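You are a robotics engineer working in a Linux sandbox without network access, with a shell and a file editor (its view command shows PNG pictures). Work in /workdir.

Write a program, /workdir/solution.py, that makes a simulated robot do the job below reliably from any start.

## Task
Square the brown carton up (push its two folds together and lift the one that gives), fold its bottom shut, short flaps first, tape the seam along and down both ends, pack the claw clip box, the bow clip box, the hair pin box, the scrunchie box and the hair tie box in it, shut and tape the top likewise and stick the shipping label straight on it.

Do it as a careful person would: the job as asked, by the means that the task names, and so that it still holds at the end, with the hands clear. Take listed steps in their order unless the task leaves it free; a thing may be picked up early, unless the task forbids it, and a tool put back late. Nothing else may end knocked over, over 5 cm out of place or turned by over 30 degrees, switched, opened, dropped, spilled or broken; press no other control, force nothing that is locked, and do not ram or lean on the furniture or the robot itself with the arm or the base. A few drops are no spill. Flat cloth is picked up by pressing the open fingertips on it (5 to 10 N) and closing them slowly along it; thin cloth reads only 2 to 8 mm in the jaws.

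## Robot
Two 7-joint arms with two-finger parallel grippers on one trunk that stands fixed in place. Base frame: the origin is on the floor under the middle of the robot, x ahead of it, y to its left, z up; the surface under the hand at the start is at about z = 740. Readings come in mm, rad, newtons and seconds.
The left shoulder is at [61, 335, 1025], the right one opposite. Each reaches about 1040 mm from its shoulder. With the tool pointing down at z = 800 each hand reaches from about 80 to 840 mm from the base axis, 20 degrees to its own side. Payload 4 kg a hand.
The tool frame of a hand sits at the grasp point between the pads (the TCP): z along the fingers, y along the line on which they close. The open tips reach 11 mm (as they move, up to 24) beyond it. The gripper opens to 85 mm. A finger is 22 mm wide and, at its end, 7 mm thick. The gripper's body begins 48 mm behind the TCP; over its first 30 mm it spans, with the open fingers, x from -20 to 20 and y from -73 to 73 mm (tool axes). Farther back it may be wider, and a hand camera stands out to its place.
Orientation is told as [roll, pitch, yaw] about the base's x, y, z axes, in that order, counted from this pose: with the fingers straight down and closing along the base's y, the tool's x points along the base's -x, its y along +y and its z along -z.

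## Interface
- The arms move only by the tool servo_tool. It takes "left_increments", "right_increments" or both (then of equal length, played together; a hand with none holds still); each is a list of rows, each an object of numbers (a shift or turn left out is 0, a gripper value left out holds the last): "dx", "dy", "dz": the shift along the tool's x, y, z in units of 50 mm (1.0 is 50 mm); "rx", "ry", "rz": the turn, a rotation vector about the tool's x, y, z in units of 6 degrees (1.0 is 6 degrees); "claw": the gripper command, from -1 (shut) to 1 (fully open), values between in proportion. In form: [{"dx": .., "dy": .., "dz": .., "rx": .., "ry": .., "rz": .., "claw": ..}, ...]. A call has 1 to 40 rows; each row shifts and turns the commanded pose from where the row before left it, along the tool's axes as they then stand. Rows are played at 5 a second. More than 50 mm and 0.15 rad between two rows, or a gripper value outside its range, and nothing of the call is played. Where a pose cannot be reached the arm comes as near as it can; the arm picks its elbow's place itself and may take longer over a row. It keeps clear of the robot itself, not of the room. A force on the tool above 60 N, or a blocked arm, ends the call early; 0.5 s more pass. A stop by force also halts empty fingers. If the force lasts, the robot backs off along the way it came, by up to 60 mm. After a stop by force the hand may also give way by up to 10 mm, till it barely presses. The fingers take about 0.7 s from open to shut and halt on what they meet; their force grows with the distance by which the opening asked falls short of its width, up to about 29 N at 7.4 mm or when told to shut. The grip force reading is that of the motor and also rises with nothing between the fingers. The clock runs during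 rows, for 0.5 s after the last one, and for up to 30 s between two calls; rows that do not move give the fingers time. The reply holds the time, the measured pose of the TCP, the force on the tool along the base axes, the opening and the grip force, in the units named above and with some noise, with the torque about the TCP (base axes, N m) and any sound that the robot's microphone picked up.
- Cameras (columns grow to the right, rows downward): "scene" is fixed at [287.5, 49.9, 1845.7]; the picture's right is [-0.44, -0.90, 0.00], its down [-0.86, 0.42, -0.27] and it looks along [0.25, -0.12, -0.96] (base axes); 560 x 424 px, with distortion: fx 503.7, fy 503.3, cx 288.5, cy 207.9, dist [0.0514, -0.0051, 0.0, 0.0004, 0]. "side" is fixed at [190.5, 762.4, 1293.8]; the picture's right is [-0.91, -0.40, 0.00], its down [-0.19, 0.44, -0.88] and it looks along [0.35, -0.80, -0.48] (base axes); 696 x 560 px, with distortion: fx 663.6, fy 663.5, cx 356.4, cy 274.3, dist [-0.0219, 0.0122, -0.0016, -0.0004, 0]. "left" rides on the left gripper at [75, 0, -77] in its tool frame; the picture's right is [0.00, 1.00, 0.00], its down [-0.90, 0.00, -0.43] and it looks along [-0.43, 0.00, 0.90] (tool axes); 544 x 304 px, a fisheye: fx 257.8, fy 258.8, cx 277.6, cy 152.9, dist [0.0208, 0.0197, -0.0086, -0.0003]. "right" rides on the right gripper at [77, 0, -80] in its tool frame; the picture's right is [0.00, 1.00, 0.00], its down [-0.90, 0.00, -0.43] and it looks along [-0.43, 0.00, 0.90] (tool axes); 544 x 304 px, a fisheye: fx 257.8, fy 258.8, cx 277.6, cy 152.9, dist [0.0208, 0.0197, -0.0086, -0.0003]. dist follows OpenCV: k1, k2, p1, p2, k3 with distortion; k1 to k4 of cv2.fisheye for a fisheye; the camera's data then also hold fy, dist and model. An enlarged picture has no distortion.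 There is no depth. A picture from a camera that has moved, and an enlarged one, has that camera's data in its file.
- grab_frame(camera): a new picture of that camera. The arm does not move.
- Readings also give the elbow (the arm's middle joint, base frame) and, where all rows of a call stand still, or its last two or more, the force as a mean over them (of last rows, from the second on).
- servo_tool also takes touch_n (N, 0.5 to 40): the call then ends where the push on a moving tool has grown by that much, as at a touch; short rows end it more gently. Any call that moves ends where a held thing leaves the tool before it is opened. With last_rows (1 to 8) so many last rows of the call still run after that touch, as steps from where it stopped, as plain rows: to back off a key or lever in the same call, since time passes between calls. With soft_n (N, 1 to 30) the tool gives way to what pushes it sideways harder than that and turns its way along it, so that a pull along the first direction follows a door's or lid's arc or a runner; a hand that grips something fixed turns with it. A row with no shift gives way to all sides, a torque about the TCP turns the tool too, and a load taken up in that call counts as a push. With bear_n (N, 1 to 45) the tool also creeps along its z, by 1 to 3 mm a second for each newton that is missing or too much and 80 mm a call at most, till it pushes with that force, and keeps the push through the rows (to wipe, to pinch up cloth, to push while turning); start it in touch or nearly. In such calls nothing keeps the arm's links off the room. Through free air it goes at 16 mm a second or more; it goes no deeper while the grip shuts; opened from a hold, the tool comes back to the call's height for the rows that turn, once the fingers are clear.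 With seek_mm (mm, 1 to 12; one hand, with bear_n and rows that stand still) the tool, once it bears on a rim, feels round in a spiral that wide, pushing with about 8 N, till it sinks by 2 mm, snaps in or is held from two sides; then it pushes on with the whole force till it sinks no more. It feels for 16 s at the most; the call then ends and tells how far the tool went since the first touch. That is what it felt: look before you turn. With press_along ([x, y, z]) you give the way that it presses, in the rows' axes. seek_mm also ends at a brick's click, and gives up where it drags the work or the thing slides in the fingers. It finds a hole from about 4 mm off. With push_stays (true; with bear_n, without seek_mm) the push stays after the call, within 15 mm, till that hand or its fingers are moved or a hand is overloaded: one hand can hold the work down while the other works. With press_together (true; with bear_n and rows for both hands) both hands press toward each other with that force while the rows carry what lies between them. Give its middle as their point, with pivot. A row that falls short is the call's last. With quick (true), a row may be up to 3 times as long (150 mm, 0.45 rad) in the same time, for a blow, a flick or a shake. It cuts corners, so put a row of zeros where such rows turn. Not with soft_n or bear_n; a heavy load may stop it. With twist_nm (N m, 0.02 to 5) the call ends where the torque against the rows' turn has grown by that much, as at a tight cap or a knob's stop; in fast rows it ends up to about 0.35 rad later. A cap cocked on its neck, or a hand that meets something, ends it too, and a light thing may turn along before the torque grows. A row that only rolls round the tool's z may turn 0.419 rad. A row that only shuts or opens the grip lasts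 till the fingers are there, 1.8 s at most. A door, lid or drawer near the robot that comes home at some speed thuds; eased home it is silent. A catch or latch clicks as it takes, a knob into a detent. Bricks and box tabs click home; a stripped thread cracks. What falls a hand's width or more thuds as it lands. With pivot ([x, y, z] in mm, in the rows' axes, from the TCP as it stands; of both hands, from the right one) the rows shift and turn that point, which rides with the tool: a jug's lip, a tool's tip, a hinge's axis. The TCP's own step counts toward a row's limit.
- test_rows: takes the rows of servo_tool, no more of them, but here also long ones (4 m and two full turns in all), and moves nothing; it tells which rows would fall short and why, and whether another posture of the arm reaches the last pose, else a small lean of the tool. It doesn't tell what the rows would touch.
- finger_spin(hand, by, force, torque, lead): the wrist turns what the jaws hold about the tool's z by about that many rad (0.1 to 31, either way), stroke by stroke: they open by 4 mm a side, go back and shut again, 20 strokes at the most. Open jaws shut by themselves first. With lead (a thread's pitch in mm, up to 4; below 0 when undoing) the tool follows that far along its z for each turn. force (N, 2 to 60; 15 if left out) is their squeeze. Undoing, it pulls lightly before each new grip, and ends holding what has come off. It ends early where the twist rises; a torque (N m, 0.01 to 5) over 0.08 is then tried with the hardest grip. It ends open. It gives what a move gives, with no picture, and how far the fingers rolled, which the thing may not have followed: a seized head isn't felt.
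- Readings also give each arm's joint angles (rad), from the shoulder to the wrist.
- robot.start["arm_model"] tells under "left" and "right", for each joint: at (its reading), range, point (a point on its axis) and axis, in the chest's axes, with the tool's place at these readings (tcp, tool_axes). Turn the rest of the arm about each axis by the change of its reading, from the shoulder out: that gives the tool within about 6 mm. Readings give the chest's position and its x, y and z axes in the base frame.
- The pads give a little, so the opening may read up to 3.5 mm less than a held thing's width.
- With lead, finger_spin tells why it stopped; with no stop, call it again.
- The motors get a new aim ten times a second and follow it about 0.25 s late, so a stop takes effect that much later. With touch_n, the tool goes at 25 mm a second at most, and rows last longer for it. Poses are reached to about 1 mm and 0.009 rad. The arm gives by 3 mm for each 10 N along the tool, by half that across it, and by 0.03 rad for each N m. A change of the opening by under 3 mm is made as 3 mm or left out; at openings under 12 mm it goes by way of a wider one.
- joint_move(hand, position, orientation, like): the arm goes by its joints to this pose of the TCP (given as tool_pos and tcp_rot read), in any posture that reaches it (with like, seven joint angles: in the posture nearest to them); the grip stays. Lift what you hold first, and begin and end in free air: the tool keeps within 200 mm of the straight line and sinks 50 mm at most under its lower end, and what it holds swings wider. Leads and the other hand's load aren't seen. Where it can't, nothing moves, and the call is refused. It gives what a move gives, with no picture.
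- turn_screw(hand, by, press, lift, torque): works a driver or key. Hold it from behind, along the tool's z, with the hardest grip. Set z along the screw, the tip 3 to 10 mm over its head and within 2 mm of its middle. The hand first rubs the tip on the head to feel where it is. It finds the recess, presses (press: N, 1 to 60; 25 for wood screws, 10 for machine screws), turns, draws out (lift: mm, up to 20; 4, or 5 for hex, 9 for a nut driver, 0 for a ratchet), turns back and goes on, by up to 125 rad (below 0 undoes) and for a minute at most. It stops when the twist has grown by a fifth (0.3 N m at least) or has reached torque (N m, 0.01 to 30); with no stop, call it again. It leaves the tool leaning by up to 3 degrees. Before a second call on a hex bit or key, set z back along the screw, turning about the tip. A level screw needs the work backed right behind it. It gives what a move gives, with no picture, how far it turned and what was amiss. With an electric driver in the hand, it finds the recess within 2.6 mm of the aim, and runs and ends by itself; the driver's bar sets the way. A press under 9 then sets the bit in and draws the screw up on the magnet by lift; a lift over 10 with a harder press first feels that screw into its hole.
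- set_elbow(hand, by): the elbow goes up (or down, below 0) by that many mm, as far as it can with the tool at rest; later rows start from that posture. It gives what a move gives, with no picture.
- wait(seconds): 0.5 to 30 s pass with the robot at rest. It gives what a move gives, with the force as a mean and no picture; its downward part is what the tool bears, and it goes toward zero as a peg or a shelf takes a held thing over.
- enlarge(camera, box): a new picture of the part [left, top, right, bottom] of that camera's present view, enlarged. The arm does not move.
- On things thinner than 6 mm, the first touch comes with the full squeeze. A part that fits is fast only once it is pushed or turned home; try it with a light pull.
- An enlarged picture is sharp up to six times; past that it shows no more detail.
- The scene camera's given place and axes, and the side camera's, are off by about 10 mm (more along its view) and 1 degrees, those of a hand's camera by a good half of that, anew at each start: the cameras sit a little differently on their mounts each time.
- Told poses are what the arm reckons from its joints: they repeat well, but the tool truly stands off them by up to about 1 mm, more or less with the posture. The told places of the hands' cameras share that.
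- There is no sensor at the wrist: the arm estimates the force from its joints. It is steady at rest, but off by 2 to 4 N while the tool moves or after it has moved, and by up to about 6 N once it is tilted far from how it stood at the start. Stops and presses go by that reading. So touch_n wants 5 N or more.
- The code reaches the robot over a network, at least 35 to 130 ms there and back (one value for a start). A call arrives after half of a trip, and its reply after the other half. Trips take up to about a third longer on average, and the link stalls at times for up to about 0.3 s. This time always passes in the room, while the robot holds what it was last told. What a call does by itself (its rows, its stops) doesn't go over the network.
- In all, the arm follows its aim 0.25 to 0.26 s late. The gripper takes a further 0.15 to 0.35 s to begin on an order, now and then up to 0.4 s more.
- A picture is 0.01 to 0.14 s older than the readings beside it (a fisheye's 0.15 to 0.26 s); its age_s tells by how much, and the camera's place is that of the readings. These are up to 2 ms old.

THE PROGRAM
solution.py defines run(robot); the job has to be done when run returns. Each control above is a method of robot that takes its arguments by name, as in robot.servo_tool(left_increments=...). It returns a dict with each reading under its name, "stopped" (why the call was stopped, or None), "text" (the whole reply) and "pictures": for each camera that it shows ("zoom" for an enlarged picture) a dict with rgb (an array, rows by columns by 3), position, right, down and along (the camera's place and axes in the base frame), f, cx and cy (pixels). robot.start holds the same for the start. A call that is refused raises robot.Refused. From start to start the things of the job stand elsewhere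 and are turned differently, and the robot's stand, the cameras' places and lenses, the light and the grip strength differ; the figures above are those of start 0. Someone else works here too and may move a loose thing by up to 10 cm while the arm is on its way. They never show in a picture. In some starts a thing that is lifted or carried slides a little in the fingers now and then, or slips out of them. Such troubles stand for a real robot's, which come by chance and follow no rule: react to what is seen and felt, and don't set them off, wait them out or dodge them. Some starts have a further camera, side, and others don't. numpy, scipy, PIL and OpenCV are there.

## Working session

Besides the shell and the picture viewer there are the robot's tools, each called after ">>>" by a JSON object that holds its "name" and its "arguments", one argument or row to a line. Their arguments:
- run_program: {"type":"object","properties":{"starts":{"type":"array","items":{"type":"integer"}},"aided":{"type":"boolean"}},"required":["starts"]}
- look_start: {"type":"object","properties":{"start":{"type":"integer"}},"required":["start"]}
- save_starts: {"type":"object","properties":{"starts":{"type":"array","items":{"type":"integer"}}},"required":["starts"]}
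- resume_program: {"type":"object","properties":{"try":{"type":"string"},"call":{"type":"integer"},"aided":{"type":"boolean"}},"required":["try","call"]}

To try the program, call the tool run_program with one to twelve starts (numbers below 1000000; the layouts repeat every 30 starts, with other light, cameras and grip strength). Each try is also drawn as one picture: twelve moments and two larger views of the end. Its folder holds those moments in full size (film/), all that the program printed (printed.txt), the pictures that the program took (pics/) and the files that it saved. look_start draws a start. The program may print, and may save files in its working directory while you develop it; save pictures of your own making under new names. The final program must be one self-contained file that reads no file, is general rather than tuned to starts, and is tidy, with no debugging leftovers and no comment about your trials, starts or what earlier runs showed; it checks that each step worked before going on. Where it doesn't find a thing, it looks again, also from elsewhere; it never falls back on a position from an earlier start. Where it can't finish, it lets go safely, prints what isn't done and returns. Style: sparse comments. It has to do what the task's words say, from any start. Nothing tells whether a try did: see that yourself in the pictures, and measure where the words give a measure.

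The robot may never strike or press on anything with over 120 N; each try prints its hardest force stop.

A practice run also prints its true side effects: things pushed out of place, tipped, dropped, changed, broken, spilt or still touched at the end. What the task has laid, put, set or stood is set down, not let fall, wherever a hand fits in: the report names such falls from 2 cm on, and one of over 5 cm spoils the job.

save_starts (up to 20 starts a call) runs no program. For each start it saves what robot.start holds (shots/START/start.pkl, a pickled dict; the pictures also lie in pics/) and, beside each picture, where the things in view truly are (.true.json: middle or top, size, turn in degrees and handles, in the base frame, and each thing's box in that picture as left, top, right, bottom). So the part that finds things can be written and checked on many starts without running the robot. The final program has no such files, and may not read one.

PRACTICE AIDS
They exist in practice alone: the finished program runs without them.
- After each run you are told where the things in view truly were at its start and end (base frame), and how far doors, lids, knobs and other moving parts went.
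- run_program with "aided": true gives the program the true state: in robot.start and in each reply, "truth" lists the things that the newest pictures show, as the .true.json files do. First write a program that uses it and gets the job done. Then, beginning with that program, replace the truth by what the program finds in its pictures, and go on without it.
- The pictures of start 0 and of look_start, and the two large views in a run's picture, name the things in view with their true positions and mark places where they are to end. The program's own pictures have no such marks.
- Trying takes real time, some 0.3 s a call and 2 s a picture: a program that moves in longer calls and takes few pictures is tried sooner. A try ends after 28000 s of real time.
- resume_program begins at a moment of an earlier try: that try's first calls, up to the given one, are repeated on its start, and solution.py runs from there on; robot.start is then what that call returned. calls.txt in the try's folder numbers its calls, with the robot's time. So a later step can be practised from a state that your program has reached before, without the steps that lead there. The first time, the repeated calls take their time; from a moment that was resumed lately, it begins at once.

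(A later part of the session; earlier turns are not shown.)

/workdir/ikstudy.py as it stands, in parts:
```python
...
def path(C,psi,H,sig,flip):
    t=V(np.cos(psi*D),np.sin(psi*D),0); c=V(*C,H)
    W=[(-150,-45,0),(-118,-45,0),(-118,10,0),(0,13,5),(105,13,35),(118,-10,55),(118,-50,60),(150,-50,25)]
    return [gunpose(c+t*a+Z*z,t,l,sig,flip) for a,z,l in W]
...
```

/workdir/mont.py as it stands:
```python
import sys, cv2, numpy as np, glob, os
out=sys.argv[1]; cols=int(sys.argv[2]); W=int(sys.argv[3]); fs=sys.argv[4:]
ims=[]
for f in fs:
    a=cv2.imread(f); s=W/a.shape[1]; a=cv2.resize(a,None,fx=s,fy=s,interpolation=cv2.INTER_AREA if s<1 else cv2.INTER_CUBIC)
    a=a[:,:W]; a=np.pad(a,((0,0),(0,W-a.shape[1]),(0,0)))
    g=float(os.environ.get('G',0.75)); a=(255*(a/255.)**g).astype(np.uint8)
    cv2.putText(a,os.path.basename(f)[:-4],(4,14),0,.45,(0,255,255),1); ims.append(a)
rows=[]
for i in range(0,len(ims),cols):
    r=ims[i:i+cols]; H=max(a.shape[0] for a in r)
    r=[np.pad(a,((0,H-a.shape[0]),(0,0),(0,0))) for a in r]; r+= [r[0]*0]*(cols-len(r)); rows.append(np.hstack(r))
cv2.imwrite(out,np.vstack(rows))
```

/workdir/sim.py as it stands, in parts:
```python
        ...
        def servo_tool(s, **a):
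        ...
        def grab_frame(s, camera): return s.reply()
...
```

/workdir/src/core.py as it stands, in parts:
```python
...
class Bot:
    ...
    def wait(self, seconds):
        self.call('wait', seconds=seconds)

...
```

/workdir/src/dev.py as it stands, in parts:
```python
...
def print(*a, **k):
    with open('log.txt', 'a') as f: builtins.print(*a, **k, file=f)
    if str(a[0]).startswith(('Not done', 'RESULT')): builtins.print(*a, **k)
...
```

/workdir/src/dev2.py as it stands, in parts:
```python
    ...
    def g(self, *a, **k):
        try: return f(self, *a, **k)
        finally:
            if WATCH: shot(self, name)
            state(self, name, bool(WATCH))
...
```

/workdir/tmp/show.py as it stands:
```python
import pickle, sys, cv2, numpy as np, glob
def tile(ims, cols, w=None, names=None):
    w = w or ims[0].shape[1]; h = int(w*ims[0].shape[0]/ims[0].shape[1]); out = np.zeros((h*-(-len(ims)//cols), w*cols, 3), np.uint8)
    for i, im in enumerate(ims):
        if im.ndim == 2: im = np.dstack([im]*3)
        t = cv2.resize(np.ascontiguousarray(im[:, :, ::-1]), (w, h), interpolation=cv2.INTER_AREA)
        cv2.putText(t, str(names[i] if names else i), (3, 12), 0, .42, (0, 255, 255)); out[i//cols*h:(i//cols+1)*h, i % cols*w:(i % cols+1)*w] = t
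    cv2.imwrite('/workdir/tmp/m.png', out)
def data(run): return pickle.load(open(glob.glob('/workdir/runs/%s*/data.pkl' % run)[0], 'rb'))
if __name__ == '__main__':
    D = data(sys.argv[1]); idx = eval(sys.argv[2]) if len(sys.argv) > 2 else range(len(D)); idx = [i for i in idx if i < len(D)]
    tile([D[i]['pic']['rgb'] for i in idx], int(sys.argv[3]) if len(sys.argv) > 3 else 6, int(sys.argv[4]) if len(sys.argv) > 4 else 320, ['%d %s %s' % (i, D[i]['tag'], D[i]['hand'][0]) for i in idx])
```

View /workdir/tmp/m.png

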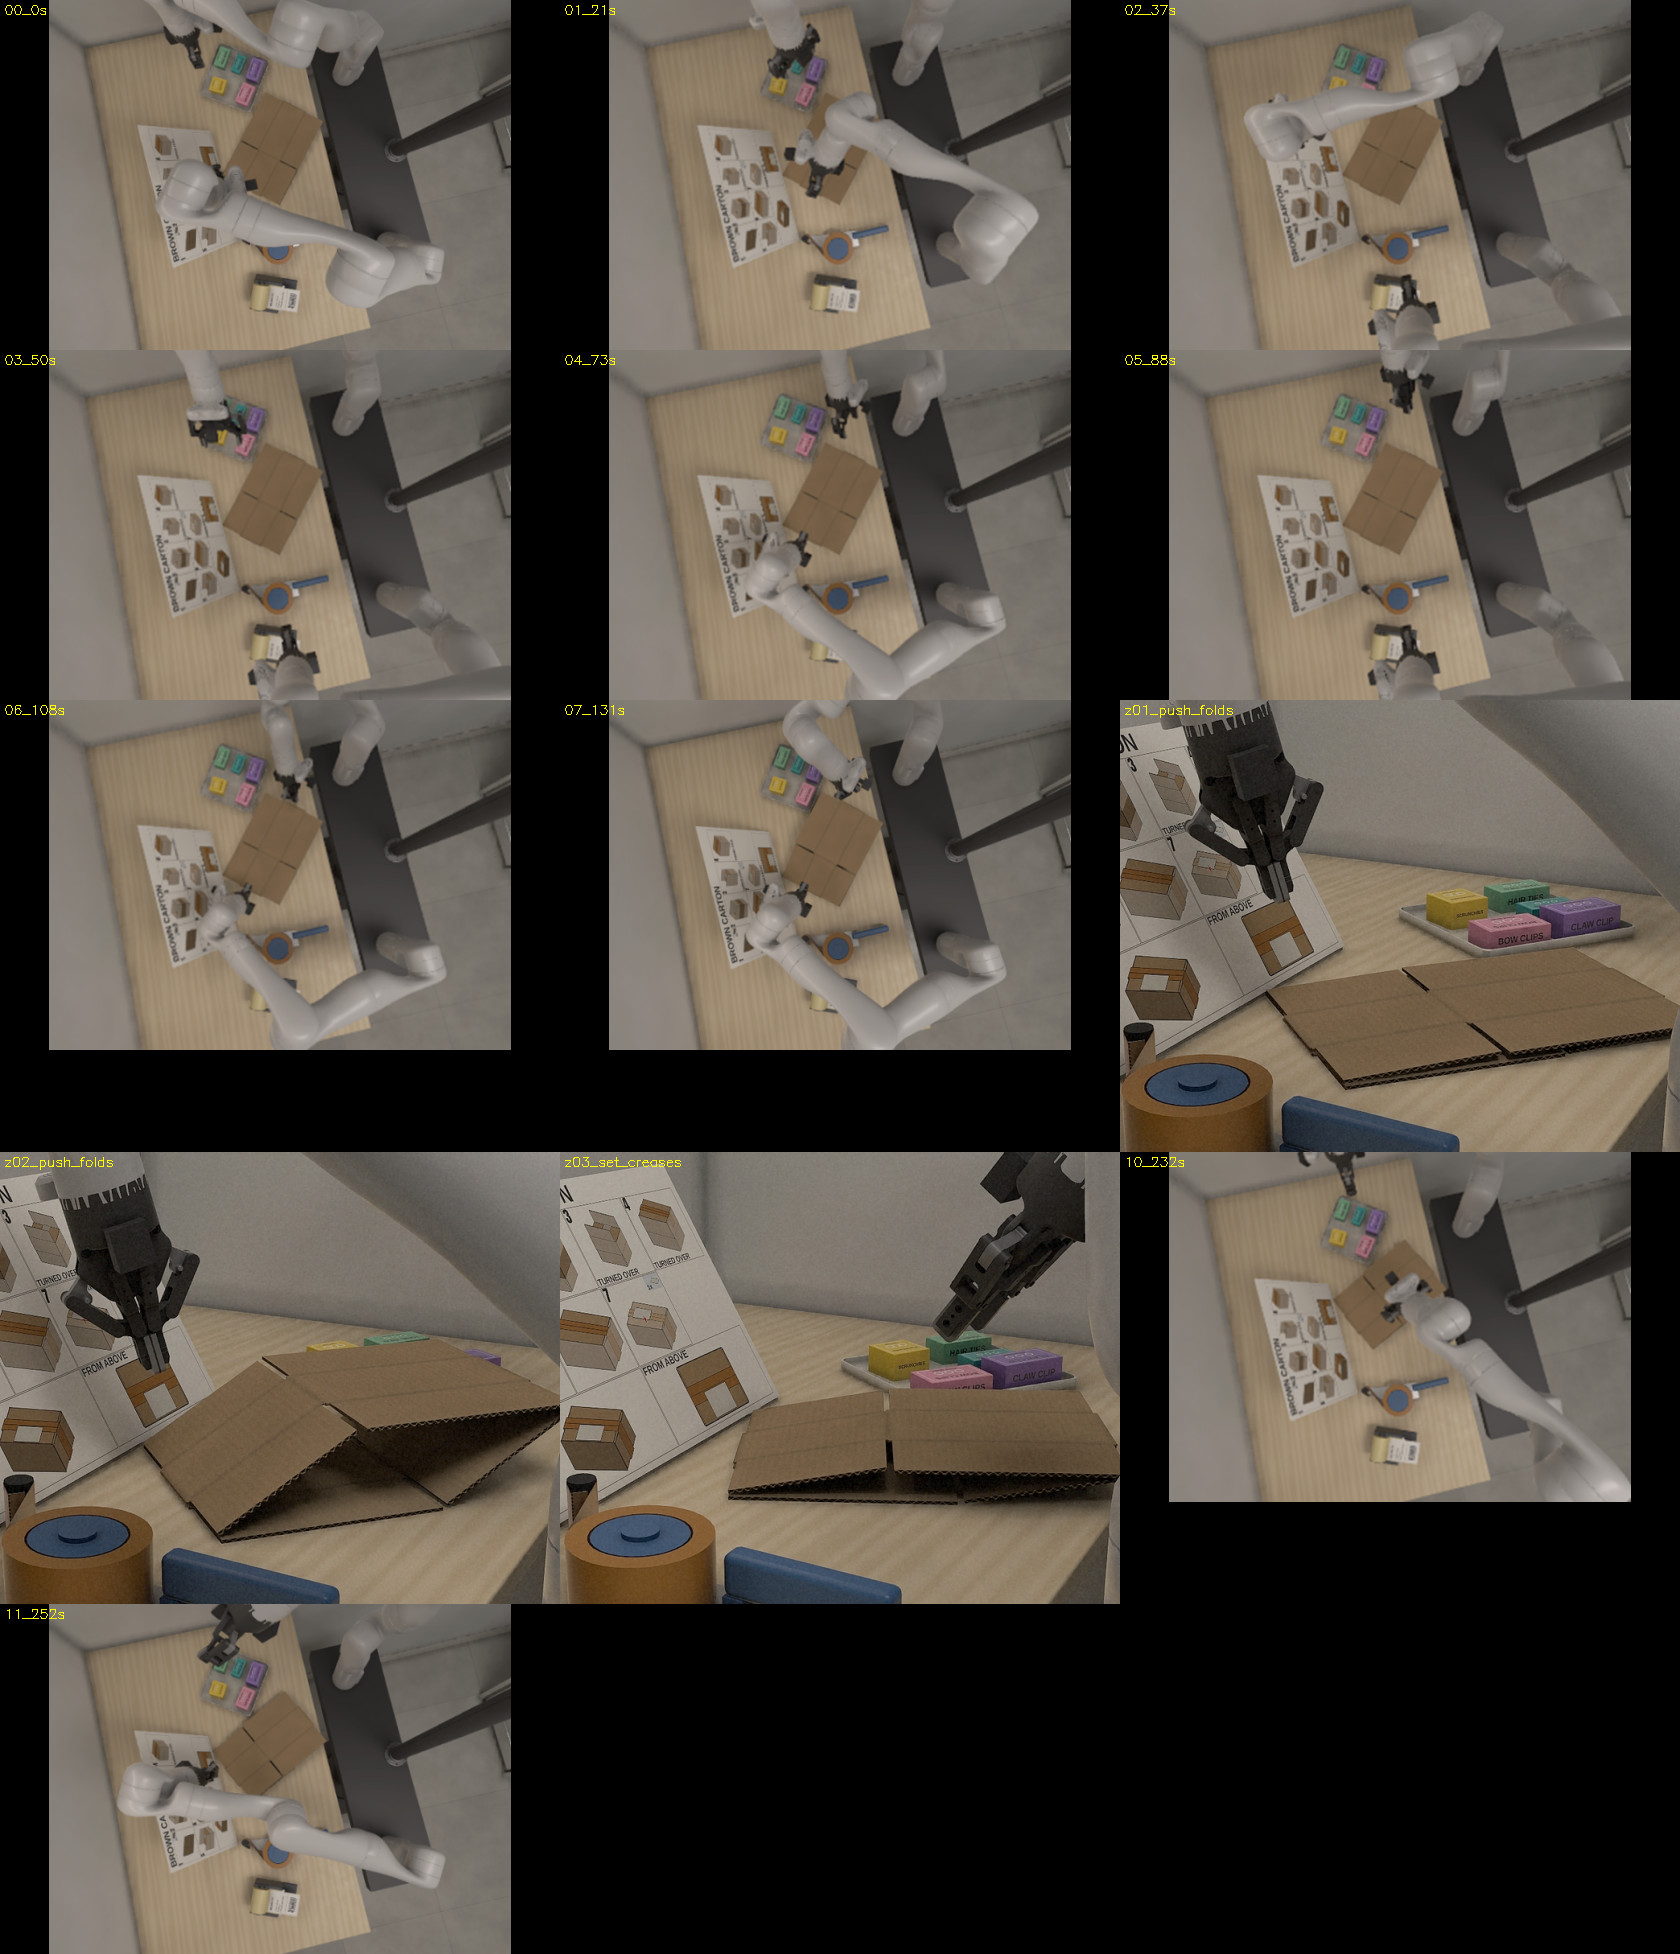

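```bash
cd /workdir; sed -n 8,32p runs/056_start67/log.txt | cut -c1-200; python3 mont.py tmp/m.png 3 560 runs/056_start67/z0[89]*.png runs/056_start67/z10*.png runs/056_start67/z3[123]*.png
```

```text
    carton off [-1. -1.  0.] -1.0
turn_carton t=253 l[1,1,2] r[0,1,1] bw=89 lw=91 rw=91 | c[431,50,861] y-137 t90
#3 fold the short bottom flaps t=253
    carton off [0. 0. 0.] 0.0
fold_short_flaps t=297 l[0,0,0] r[-1,2,-3] bw=93 lbf=98 lw=87 rbf=99 rw=87 | c[434,52,861] y-136 t90
#4 fold the long bottom flaps t=297
    carton off [3. 3. 0.] 1.0
fold_long_flaps t=342 l[0,0,0] r[0,1,0] bbf=51 bw=93 fbf=52 lbf=91 lw=87 rbf=93 rw=87 | c[436,49,861] y-136 t90
#5 tape the bottom t=342
    carton off [ 2. -3.  0.] 0.0
hold_seam t=363 l[0,0,1] r[-4,-2,9] bbf=89 bw=93 fbf=89 lbf=91 lw=87 rbf=93 rw=87 | c[436,49,861] y-136 t90
    stage left margin 5
take_gun t=382 l[1,0,0] r[-2,-2,5] bbf=87 bw=93 fbf=87 lbf=91 lw=87 rbf=93 rw=87 | c[436,49,861] y-136 t90
    grip slant 20 -> 106.9 [-145.6   30.  -341.2] 0.0 21.6
run_tape t=394 l[1,0,1] r[-2,-2,5] bbf=86 bw=93 fbf=86 lbf=91 lw=87 rbf=93 rw=87 | c[436,49,861] y-136 t90
tape_seam: left hand out of reach, approached as far as the arm can: row 23 (row 23: the arm would meet the other arm; short by 5.0 mm and 0.035 rad)
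    stage left margin 3
put_gun_back t=423 l[-1,0,1] r[-1,0,0] bbf=53 bw=93 fbf=53 lbf=91 lw=87 rbf=93 rw=87 | c[436,49,861] y-136 t90
    carton off [1. 0. 0.] 0.0
hold_seam t=445 l[-1,0,1] r[-2,1,12] bbf=90 bw=93 fbf=90 lbf=91 lw=87 rbf=93 rw=87 | c[436,48,861] y-136 t90
    stage left margin 9
take_gun t=458 l[0,1,3] r[0,1,9] bbf=90 bw=93 fbf=90 lbf=91 lw=87 rbf=93 | c[436,49,861] y-136 t90
tape_seam: the handle is not between the fingers
    carton off [-1. -1.  0.] 0.0
hold_seam t=491 l[-1,1,0] r[-3,-3,17] bbf=90 bw=93 fbf=90 lbf=91 lw=87 rbf=93 rw=87 | c[435,47,861] y-136 t90
```

View /workdir/tmp/m.png

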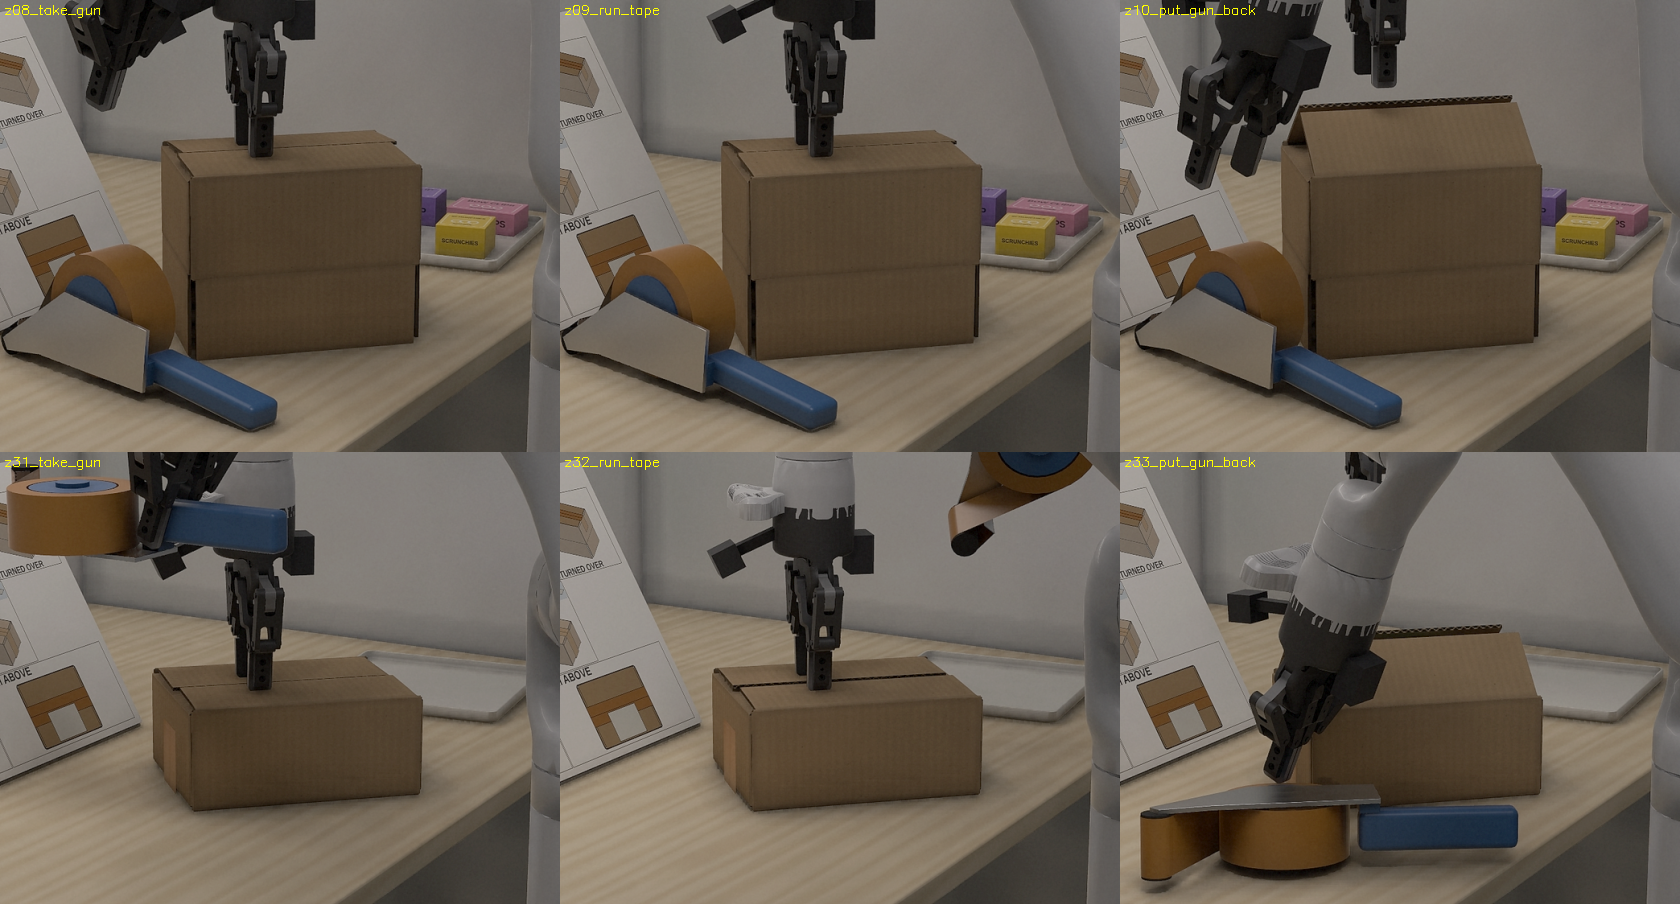

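```bash
cd /workdir; sed -n 32,42p runs/056_start67/log.txt | cut -c1-160; grep -n "" runs/056_start67/calls.txt | awk '$2>362 && $2<425 {printf "%s:%s:%s ", $1,$2,$4}' | sed 's/[0-9]*:\([0-9]*:[0-9.]*:\)/\1/g'; cat runs/056_start67/printed.txt; python3 - <<'E'
import sys; sys.path.insert(0,'tmp')
from show import *
D=data('056_start67')
for i,d in enumerate(D):
    if d['tag'] in('see_gun','see_grip'): g=d['truth']['blue tape gun']; print(i,d['tag'],round(d['t']),d['gap'],{k:v for k,v in g.items() if k not in('name','box')})
E
```

```text
hold_seam t=491 l[-1,1,0] r[-3,-3,17] bbf=90 bw=93 fbf=90 lbf=91 lw=87 rbf=93 rw=87 | c[435,47,861] y-136 t90
take_gun t=510 l[0,1,-3] r[-3,-2,17] bbf=90 bw=93 fbf=90 lbf=91 lw=87 rbf=93 rw=87 | c[435,47,861] y-136 t90
    grip slant 20 -> 21.9 [-180.7   30.     3.5] 21.9 28.0
run_tape t=593 l[-1,0,-4] r[-2,0,2] bbf=90 bw=92 fbf=90 lbf=91 lw=88 rbf=93 rw=88 | c[436,48,861] y-135 t90
put_gun_back t=615 l[-1,0,1] r[-1,1,1] bbf=90 bw=92 fbf=90 lbf=91 lw=88 rbf=93 rw=88 | c[436,48,861] y-135 t90
    carton off [1. 0. 0.] 1.0
#6 stand it upright t=637
    carton off [-1.  2.  0.] 0.0
turn_carton t=667 l[0,1,1] r[-2,0,0] bbf=90 bw=92 fbf=90 lbf=91 lw=88 rbf=93 rw=88 | c[407,-4,861] y-90 t90
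    carton off [0. 0. 0.] 1.0
turn_carton t=711 l[0,0,0] r[0,1,0] bbf=90 fbf=90 lbf=90 lw=88 rbf=92 rw=88 | c[484,-1,895] y-89 t180
159:362.6:servo_tool 160:362.6:grab_frame 161:362.7:enlarge 162:362.8:grab_frame 163:364.4:servo_tool 164:365.5:wait 165:365.6:grab_frame 166:368.5:joint_move 167:369.8:servo_tool 168:371.7:servo_tool 169:374.1:servo_tool 170:376.4:servo_tool 171:378.2:servo_tool 172:381.2:servo_tool 173:381.9:servo_tool 174:382.0:grab_frame 175:382.1:enlarge 176:382.2:grab_frame 177:388.1:servo_tool 178:389.2:wait 179:389.2:grab_frame 180:394.4:servo_tool 181:394.5:grab_frame 182:394.5:enlarge 183:394.6:grab_frame 184:397.3:servo_tool 185:400.0:servo_tool 186:400.9:servo_tool 187:405.9:joint_move 188:406.8:servo_tool 189:410.8:servo_tool 190:412.8:servo_tool 191:417.3:servo_tool 192:419.7:servo_tool 193:421.1:servo_tool 194:422.6:servo_tool 195:422.6:grab_frame 196:422.7:enlarge 197:422.8:grab_frame 198:424.4:servo_tool Not done: tape the top, stick the label on, clear the hands
RESULT 1613 s real
20 see_gun 366 85.2 {'centre': [525.0, 298.0, 769.0], 'size': [307.0, 125.0, 58.0], 'yaw': -5.0, 'tilt': 0, 'foot_top_z': [740.0, 798.0], 'handles': [[431.0, 289.0, 769.0]]}
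21 see_grip 389 0.0 {'centre': [526.0, 297.0, 799.0], 'size': [307.0, 125.0, 58.0], 'yaw': -5.0, 'tilt': 0, 'foot_top_z': [769.0, 828.0], 'handles': [[431.0, 288.0, 799.0]]}
23 see_gun 449 85.2 {'centre': [514.0, 189.0, 786.0], 'size': [307.0, 125.0, 58.0], 'yaw': -16.0, 'tilt': 90, 'foot_top_z': [706.0, 865.0], 'handles': [[427.0, 215.0, 758.0]]}
25 see_gun 494 85.2 {'centre': [513.0, 182.0, 786.0], 'size': [307.0, 125.0, 58.0], 'yaw': -17.0, 'tilt': 90, 'foot_top_z': [706.0, 865.0], 'handles': [[426.0, 208.0, 758.0]]}
26 see_grip 518 21.9 {'centre': [513.0, 183.0, 1101.0], 'size': [307.0, 125.0, 58.0], 'yaw': -81.0, 'tilt': 91, 'foot_top_z': [947.0, 1255.0], 'handles': [[529.0, 189.0, 1195.0]]}
50 see_gun 1155 84.8 {'centre': [523.0, 219.0, 769.0], 'size': [307.0, 125.0, 58.0], 'yaw': -5.0, 'tilt': 0, 'foot_top_z': [740.0, 798.0], 'handles': [[428.0, 210.0, 769.0]]}
51 see_grip 1182 21.9 {'centre': [517.0, 197.0, 1101.0], 'size': [307.0, 125.0, 58.0], 'yaw': -71.0, 'tilt': 90, 'foot_top_z': [947.0, 1255.0], 'handles': [[534.0, 201.0, 1194.0]]}
```

```bash
cd /workdir; cat > solution.py <<'E'
def run(robot):
    print(robot.start['text'][:1500])
    r = robot.grab_frame(camera='side')
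    print([t for t in r['truth'] if 'gun' in t['name']])
E
```

```text
(no output)
```

>>> {"name": "resume_program", "arguments": {
  "try": "056_start67",
  "call": 172,
  "aided": true
}}

```text
start 67: the program ran to its end; ended at 382 s after 1 calls; force stops 0; side effects: ct carton back bottom is still touched; ct carton front bottom is still touched; picture: runs/057_start67/film.png
truly, at the start (base frame, mm): brown carton middle [469.0, 49.0, 742.0], turned -96.0 degrees; claw clip box middle [562.0, -418.0, 761.0], turned -171.0 degrees; brown carton inside top [430.0, 54.0, 818.0], turned -96.0 degrees; bow clip box middle [464.0, -428.0, 757.0], turned -176.0 degrees; hair pin box middle [557.0, -350.0, 754.0], turned -175.0 degrees; scrunchie box middle [446.0, -326.0, 761.0], turned -169.0 degrees; hair tie box middle [548.0, -287.0, 758.0], turned -172.0 degrees; shipping label middle [531.0, 478.0, 815.0], turned -97.0 degrees; brown carton left top flap middle [552.0, 70.0, 748.0], turned to 0.0 degrees (shut 90.0, open 0.0); brown carton left wall middle [472.0, 79.0, 748.0], turned to 2.0 degrees (shut 90.0, open 0.0); brown carton front top flap middle [552.0, 40.0, 742.0], turned to 0.0 degrees (shut 90.0, open 0.0); white order tray middle [506.0, -358.0, 747.0], turned -173.0 degrees; brown carton left bottom flap middle [393.0, 88.0, 748.0], turned to 0.0 degrees (shut 90.0, open 0.0); brown carton front bottom flap middle [386.0, 59.0, 742.0], turned to 0.0 degrees (shut 90.0, open 0.0); brown carton back wall middle [452.0, -100.0, 751.0], turned to 178.0 degrees (shut 90.0, open 0.0); brown carton back top flap middle [535.0, -109.0, 751.0], turned to 0.0 degrees (shut 90.0, open 0.0)
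truly, at the end (base frame, mm): brown carton middle [437.0, 55.0, 861.0], turned -136.0 degrees; claw clip box middle [562.0, -418.0, 761.0], turned -171.0 degrees; brown carton inside top [491.0, 0.0, 901.0], turned -136.0 degrees; bow clip box middle [464.0, -428.0, 757.0], turned -176.0 degrees; hair pin box middle [557.0, -350.0, 754.0], turned -175.0 degrees; scrunchie box middle [446.0, -326.0, 761.0], turned -169.0 degrees; hair tie box middle [548.0, -287.0, 758.0], turned -172.0 degrees; shipping label middle [531.0, 478.0, 815.0], turned -97.0 degrees; brown carton left bottom flap middle [537.0, 47.0, 903.0], turned to 89.6 degrees (shut 90.0, open 0.0); brown carton back bottom flap middle [514.0, -33.0, 910.0], turned to 86.4 degrees (shut 90.0, open 0.0); brown carton front bottom flap middle [464.0, 27.0, 909.0], turned to 87.3 degrees (shut 90.0, open 0.0); brown carton right bottom flap middle [441.0, -52.0, 899.0], turned to 96.1 degrees (shut 90.0, open 0.0); brown carton back wall middle [540.0, -60.0, 861.0], turned to 92.6 degrees (shut 90.0, open 0.0); brown carton left wall middle [565.0, 72.0, 861.0], turned to 87.4 degrees (shut 90.0, open 0.0); brown carton right wall middle [412.0, -77.0, 861.0], turned to 87.4 degrees (shut 90.0, open 0.0); brown carton left top flap middle [565.0, 72.0, 782.0], turned to 0.0 degrees (shut 90.0, open 0.0)
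truly, parts that move: brown carton left top flap turns from 90 (shut) to 0 (open) degrees: 0 at the start, 0 to 0 on the way, 0 at the end; brown carton left wall turns from 90 (shut) to 0 (open) degrees: 2 at the start, 2 to 132.4 on the way, 87.4 at the end; brown carton front top flap turns from 90 (shut) to 0 (open) degrees: 0 at the start, 0 to 0.9 on the way, 0.9 at the end; brown carton left bottom flap turns from 90 (shut) to 0 (open) degrees: 0 at the start, 0 to 144.8 on the way, 89.6 at the end; brown carton front bottom flap turns from 90 (shut) to 0 (open) degrees: 0 at the start, -1.4 to 90.3 on the way, 87.3 at the end; brown carton back wall turns from 90 (shut) to 0 (open) degrees: 178 at the start, 47.6 to 178 on the way, 92.6 at the end; brown carton back top flap turns from 90 (shut) to 0 (open) degrees: 0 at the start, -0.1 to 0.8 on the way, 0.4 at the end; brown carton back bottom flap turns from 90 (shut) to 0 (open) degrees: 0 at the start, -1.1 to 90.3 on the way, 86.4 at the end
t: 382.0
left_tool_pos: [486.2, 283.7, 1003.8]
left_tcp_rot: [0.003, 0.347, 3.056]
left_wrist_force: [0.1, 0.0, -0.6]
left_ft_torque: [0.03, 0.09, -0.01]
left_finger_gap: 0.0
left_grip_force: 22.3
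left_joint angles: [-0.143, 0.122, -0.279, 1.944, 0.066, 0.733, -0.084]
left_elbow: [108.1, 343.0, 1443.0]
right_tool_pos: [511.2, 14.0, 931.7]
right_tcp_rot: [0.003, 0.005, -2.372]
right_wrist_force: [-2.2, -1.5, 5.1]
right_ft_torque: [-0.18, -0.2, -0.22]
right_finger_gap: 50.3
right_grip_force: 0.1
right_joint angles: [0.307, 0.808, -0.719, 1.201, 0.52, 1.307, -0.229]
right_elbow: [349.0, -245.1, 1319.0]
left joints allow a turn about the tool's z of: [4.189, -2.967]
chest position: [-0.0, 0.1, 1024.9]
chest axes: [[1.0, 0.0, 0.0001], [0.0, 1.0, 0.0], [-0.0001, 0.0, 1.0]]
heard: thud
stopped in row 11 (left hand): the held thing left the tool; the commanded pose is now the measured one
[]
```

```bash
cd /workdir; cat > solution.py <<'E'
import numpy as np, cv2
from scipy.spatial.transform import Rotation
def run(robot):
    r = robot.start
    R = Rotation.from_euler('xyz', r['left_tcp_rot']).as_matrix() @ np.diag([-1., 1, -1])
    d = R.T @ np.array([0, 0, 20/50.])
    for k in range(14):
        r = robot.servo_tool(left_increments=[dict(dx=d[0], dy=d[1], dz=d[2])]*(k < 11) or [dict(dx=0)])
        s = robot.grab_frame(camera='left')
        g = [t for t in s['truth'] if 'gun' in t['name']]
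        print(r['t'], r['left_tool_pos'][2], r['left_finger_gap'], r['left_grip_force'], r['left_wrist_force'][2], r['stopped'], g and (g[0]['centre'], g[0]['handles'], g[0]['tilt']))
    robot.wait(seconds=3)
    robot.servo_tool(right_increments=[dict(dz=-.8)]*3)
E
```

```text
(no output)
```

>>> {"name": "resume_program", "arguments": {
  "try": "056_start67",
  "call": 171,
  "aided": true
}}

```text
start 67: the program ran to its end; ended at 397 s after 30 calls; force stops 0; side effects: none; picture: runs/058_start67/film.png
truly, at the start (base frame, mm): brown carton middle [469.0, 49.0, 742.0], turned -96.0 degrees; claw clip box middle [562.0, -418.0, 761.0], turned -171.0 degrees; brown carton inside top [430.0, 54.0, 818.0], turned -96.0 degrees; bow clip box middle [464.0, -428.0, 757.0], turned -176.0 degrees; hair pin box middle [557.0, -350.0, 754.0], turned -175.0 degrees; scrunchie box middle [446.0, -326.0, 761.0], turned -169.0 degrees; hair tie box middle [548.0, -287.0, 758.0], turned -172.0 degrees; shipping label middle [531.0, 478.0, 815.0], turned -97.0 degrees; brown carton left top flap middle [552.0, 70.0, 748.0], turned to 0.0 degrees (shut 90.0, open 0.0); brown carton left wall middle [472.0, 79.0, 748.0], turned to 2.0 degrees (shut 90.0, open 0.0); brown carton front top flap middle [552.0, 40.0, 742.0], turned to 0.0 degrees (shut 90.0, open 0.0); white order tray middle [506.0, -358.0, 747.0], turned -173.0 degrees; brown carton left bottom flap middle [393.0, 88.0, 748.0], turned to 0.0 degrees (shut 90.0, open 0.0); brown carton front bottom flap middle [386.0, 59.0, 742.0], turned to 0.0 degrees (shut 90.0, open 0.0); brown carton back wall middle [452.0, -100.0, 751.0], turned to 178.0 degrees (shut 90.0, open 0.0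); brown carton back top flap middle [535.0, -109.0, 751.0], turned to 0.0 degrees (shut 90.0, open 0.0)
truly, at the end (base frame, mm): brown carton middle [438.0, 54.0, 861.0], turned -136.0 degrees; claw clip box middle [562.0, -418.0, 761.0], turned -171.0 degrees; brown carton inside top [492.0, -1.0, 901.0], turned -136.0 degrees; bow clip box middle [464.0, -428.0, 757.0], turned -176.0 degrees; hair pin box middle [557.0, -350.0, 754.0], turned -175.0 degrees; scrunchie box middle [446.0, -326.0, 761.0], turned -169.0 degrees; hair tie box middle [548.0, -287.0, 758.0], turned -172.0 degrees; shipping label middle [531.0, 478.0, 815.0], turned -97.0 degrees; brown carton front bottom flap middle [459.0, 32.0, 930.0], turned to 53.3 degrees (shut 90.0, open 0.0); brown carton back bottom flap middle [519.0, -39.0, 930.0], turned to 53.3 degrees (shut 90.0, open 0.0); brown carton left bottom flap middle [538.0, 46.0, 904.0], turned to 88.8 degrees (shut 90.0, open 0.0); brown carton right bottom flap middle [441.0, -52.0, 899.0], turned to 96.1 degrees (shut 90.0, open 0.0); brown carton left wall middle [566.0, 71.0, 861.0], turned to 87.4 degrees (shut 90.0, open 0.0); brown carton back wall middle [541.0, -61.0, 861.0], turned to 92.6 degrees (shut 90.0, open 0.0); brown carton right wall middle [413.0, -78.0, 861.0], turned to 87.4 degrees (shut 90.0, open 0.0); blue tape gun middle [472.0, 258.0, 767.0], turned 60.0 degrees
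truly, parts that move: brown carton left top flap turns from 90 (shut) to 0 (open) degrees: 0 at the start, 0 to 0 on the way, 0 at the end; brown carton left wall turns from 90 (shut) to 0 (open) degrees: 2 at the start, 2 to 132.4 on the way, 87.4 at the end; brown carton front top flap turns from 90 (shut) to 0 (open) degrees: 0 at the start, 0 to 0.9 on the way, 0.9 at the end; brown carton left bottom flap turns from 90 (shut) to 0 (open) degrees: 0 at the start, 0 to 144.8 on the way, 88.8 at the end; brown carton front bottom flap turns from 90 (shut) to 0 (open) degrees: 0 at the start, -1.4 to 90.3 on the way, 53.3 at the end; brown carton back wall turns from 90 (shut) to 0 (open) degrees: 178 at the start, 47.6 to 178 on the way, 92.6 at the end; brown carton back top flap turns from 90 (shut) to 0 (open) degrees: 0 at the start, -0.1 to 0.8 on the way, 0.4 at the end; brown carton back bottom flap turns from 90 (shut) to 0 (open) degrees: 0 at the start, -1.1 to 90.3 on the way, 53.3 at the end
379.6 822.2 21.9 27.5 -4.1 None ([526.0, 297.0, 818.0], [[431.0, 288.0, 819.0]], 1)
380.5 842.5 21.9 27.8 -4.2 None ([525.0, 298.0, 838.0], [[431.0, 288.0, 839.0]], 1)
381.4 862.7 21.9 28.3 -4.4 None ([526.0, 297.0, 858.0], [[431.0, 288.0, 860.0]], 1)
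382.2 882.7 21.9 28.2 -4.5 None ([525.0, 297.0, 878.0], [[431.0, 287.0, 880.0]], 2)
383.0 902.3 21.9 27.4 -3.3 None ([526.0, 297.0, 897.0], [[431.0, 287.0, 900.0]], 2)
383.9 921.9 21.9 27.7 -2.1 None ([526.0, 297.0, 917.0], [[431.0, 288.0, 920.0]], 2)
385.5 943.6 0.0 22.8 1.5 stopped in row 1 (left hand): the held thing left the tool; the commanded pose is now the measured one []
386.5 963.4 0.0 22.8 1.6 None []
387.5 983.6 0.0 22.8 -0.1 None []
388.3 1003.3 0.0 23.0 0.6 None []
389.2 1023.6 0.0 22.6 -0.3 None []
390.0 1023.2 0.0 22.4 -0.4 None []
390.9 1023.3 0.0 22.8 -0.4 None []
391.7 1023.3 0.0 22.7 -0.3 None []
```

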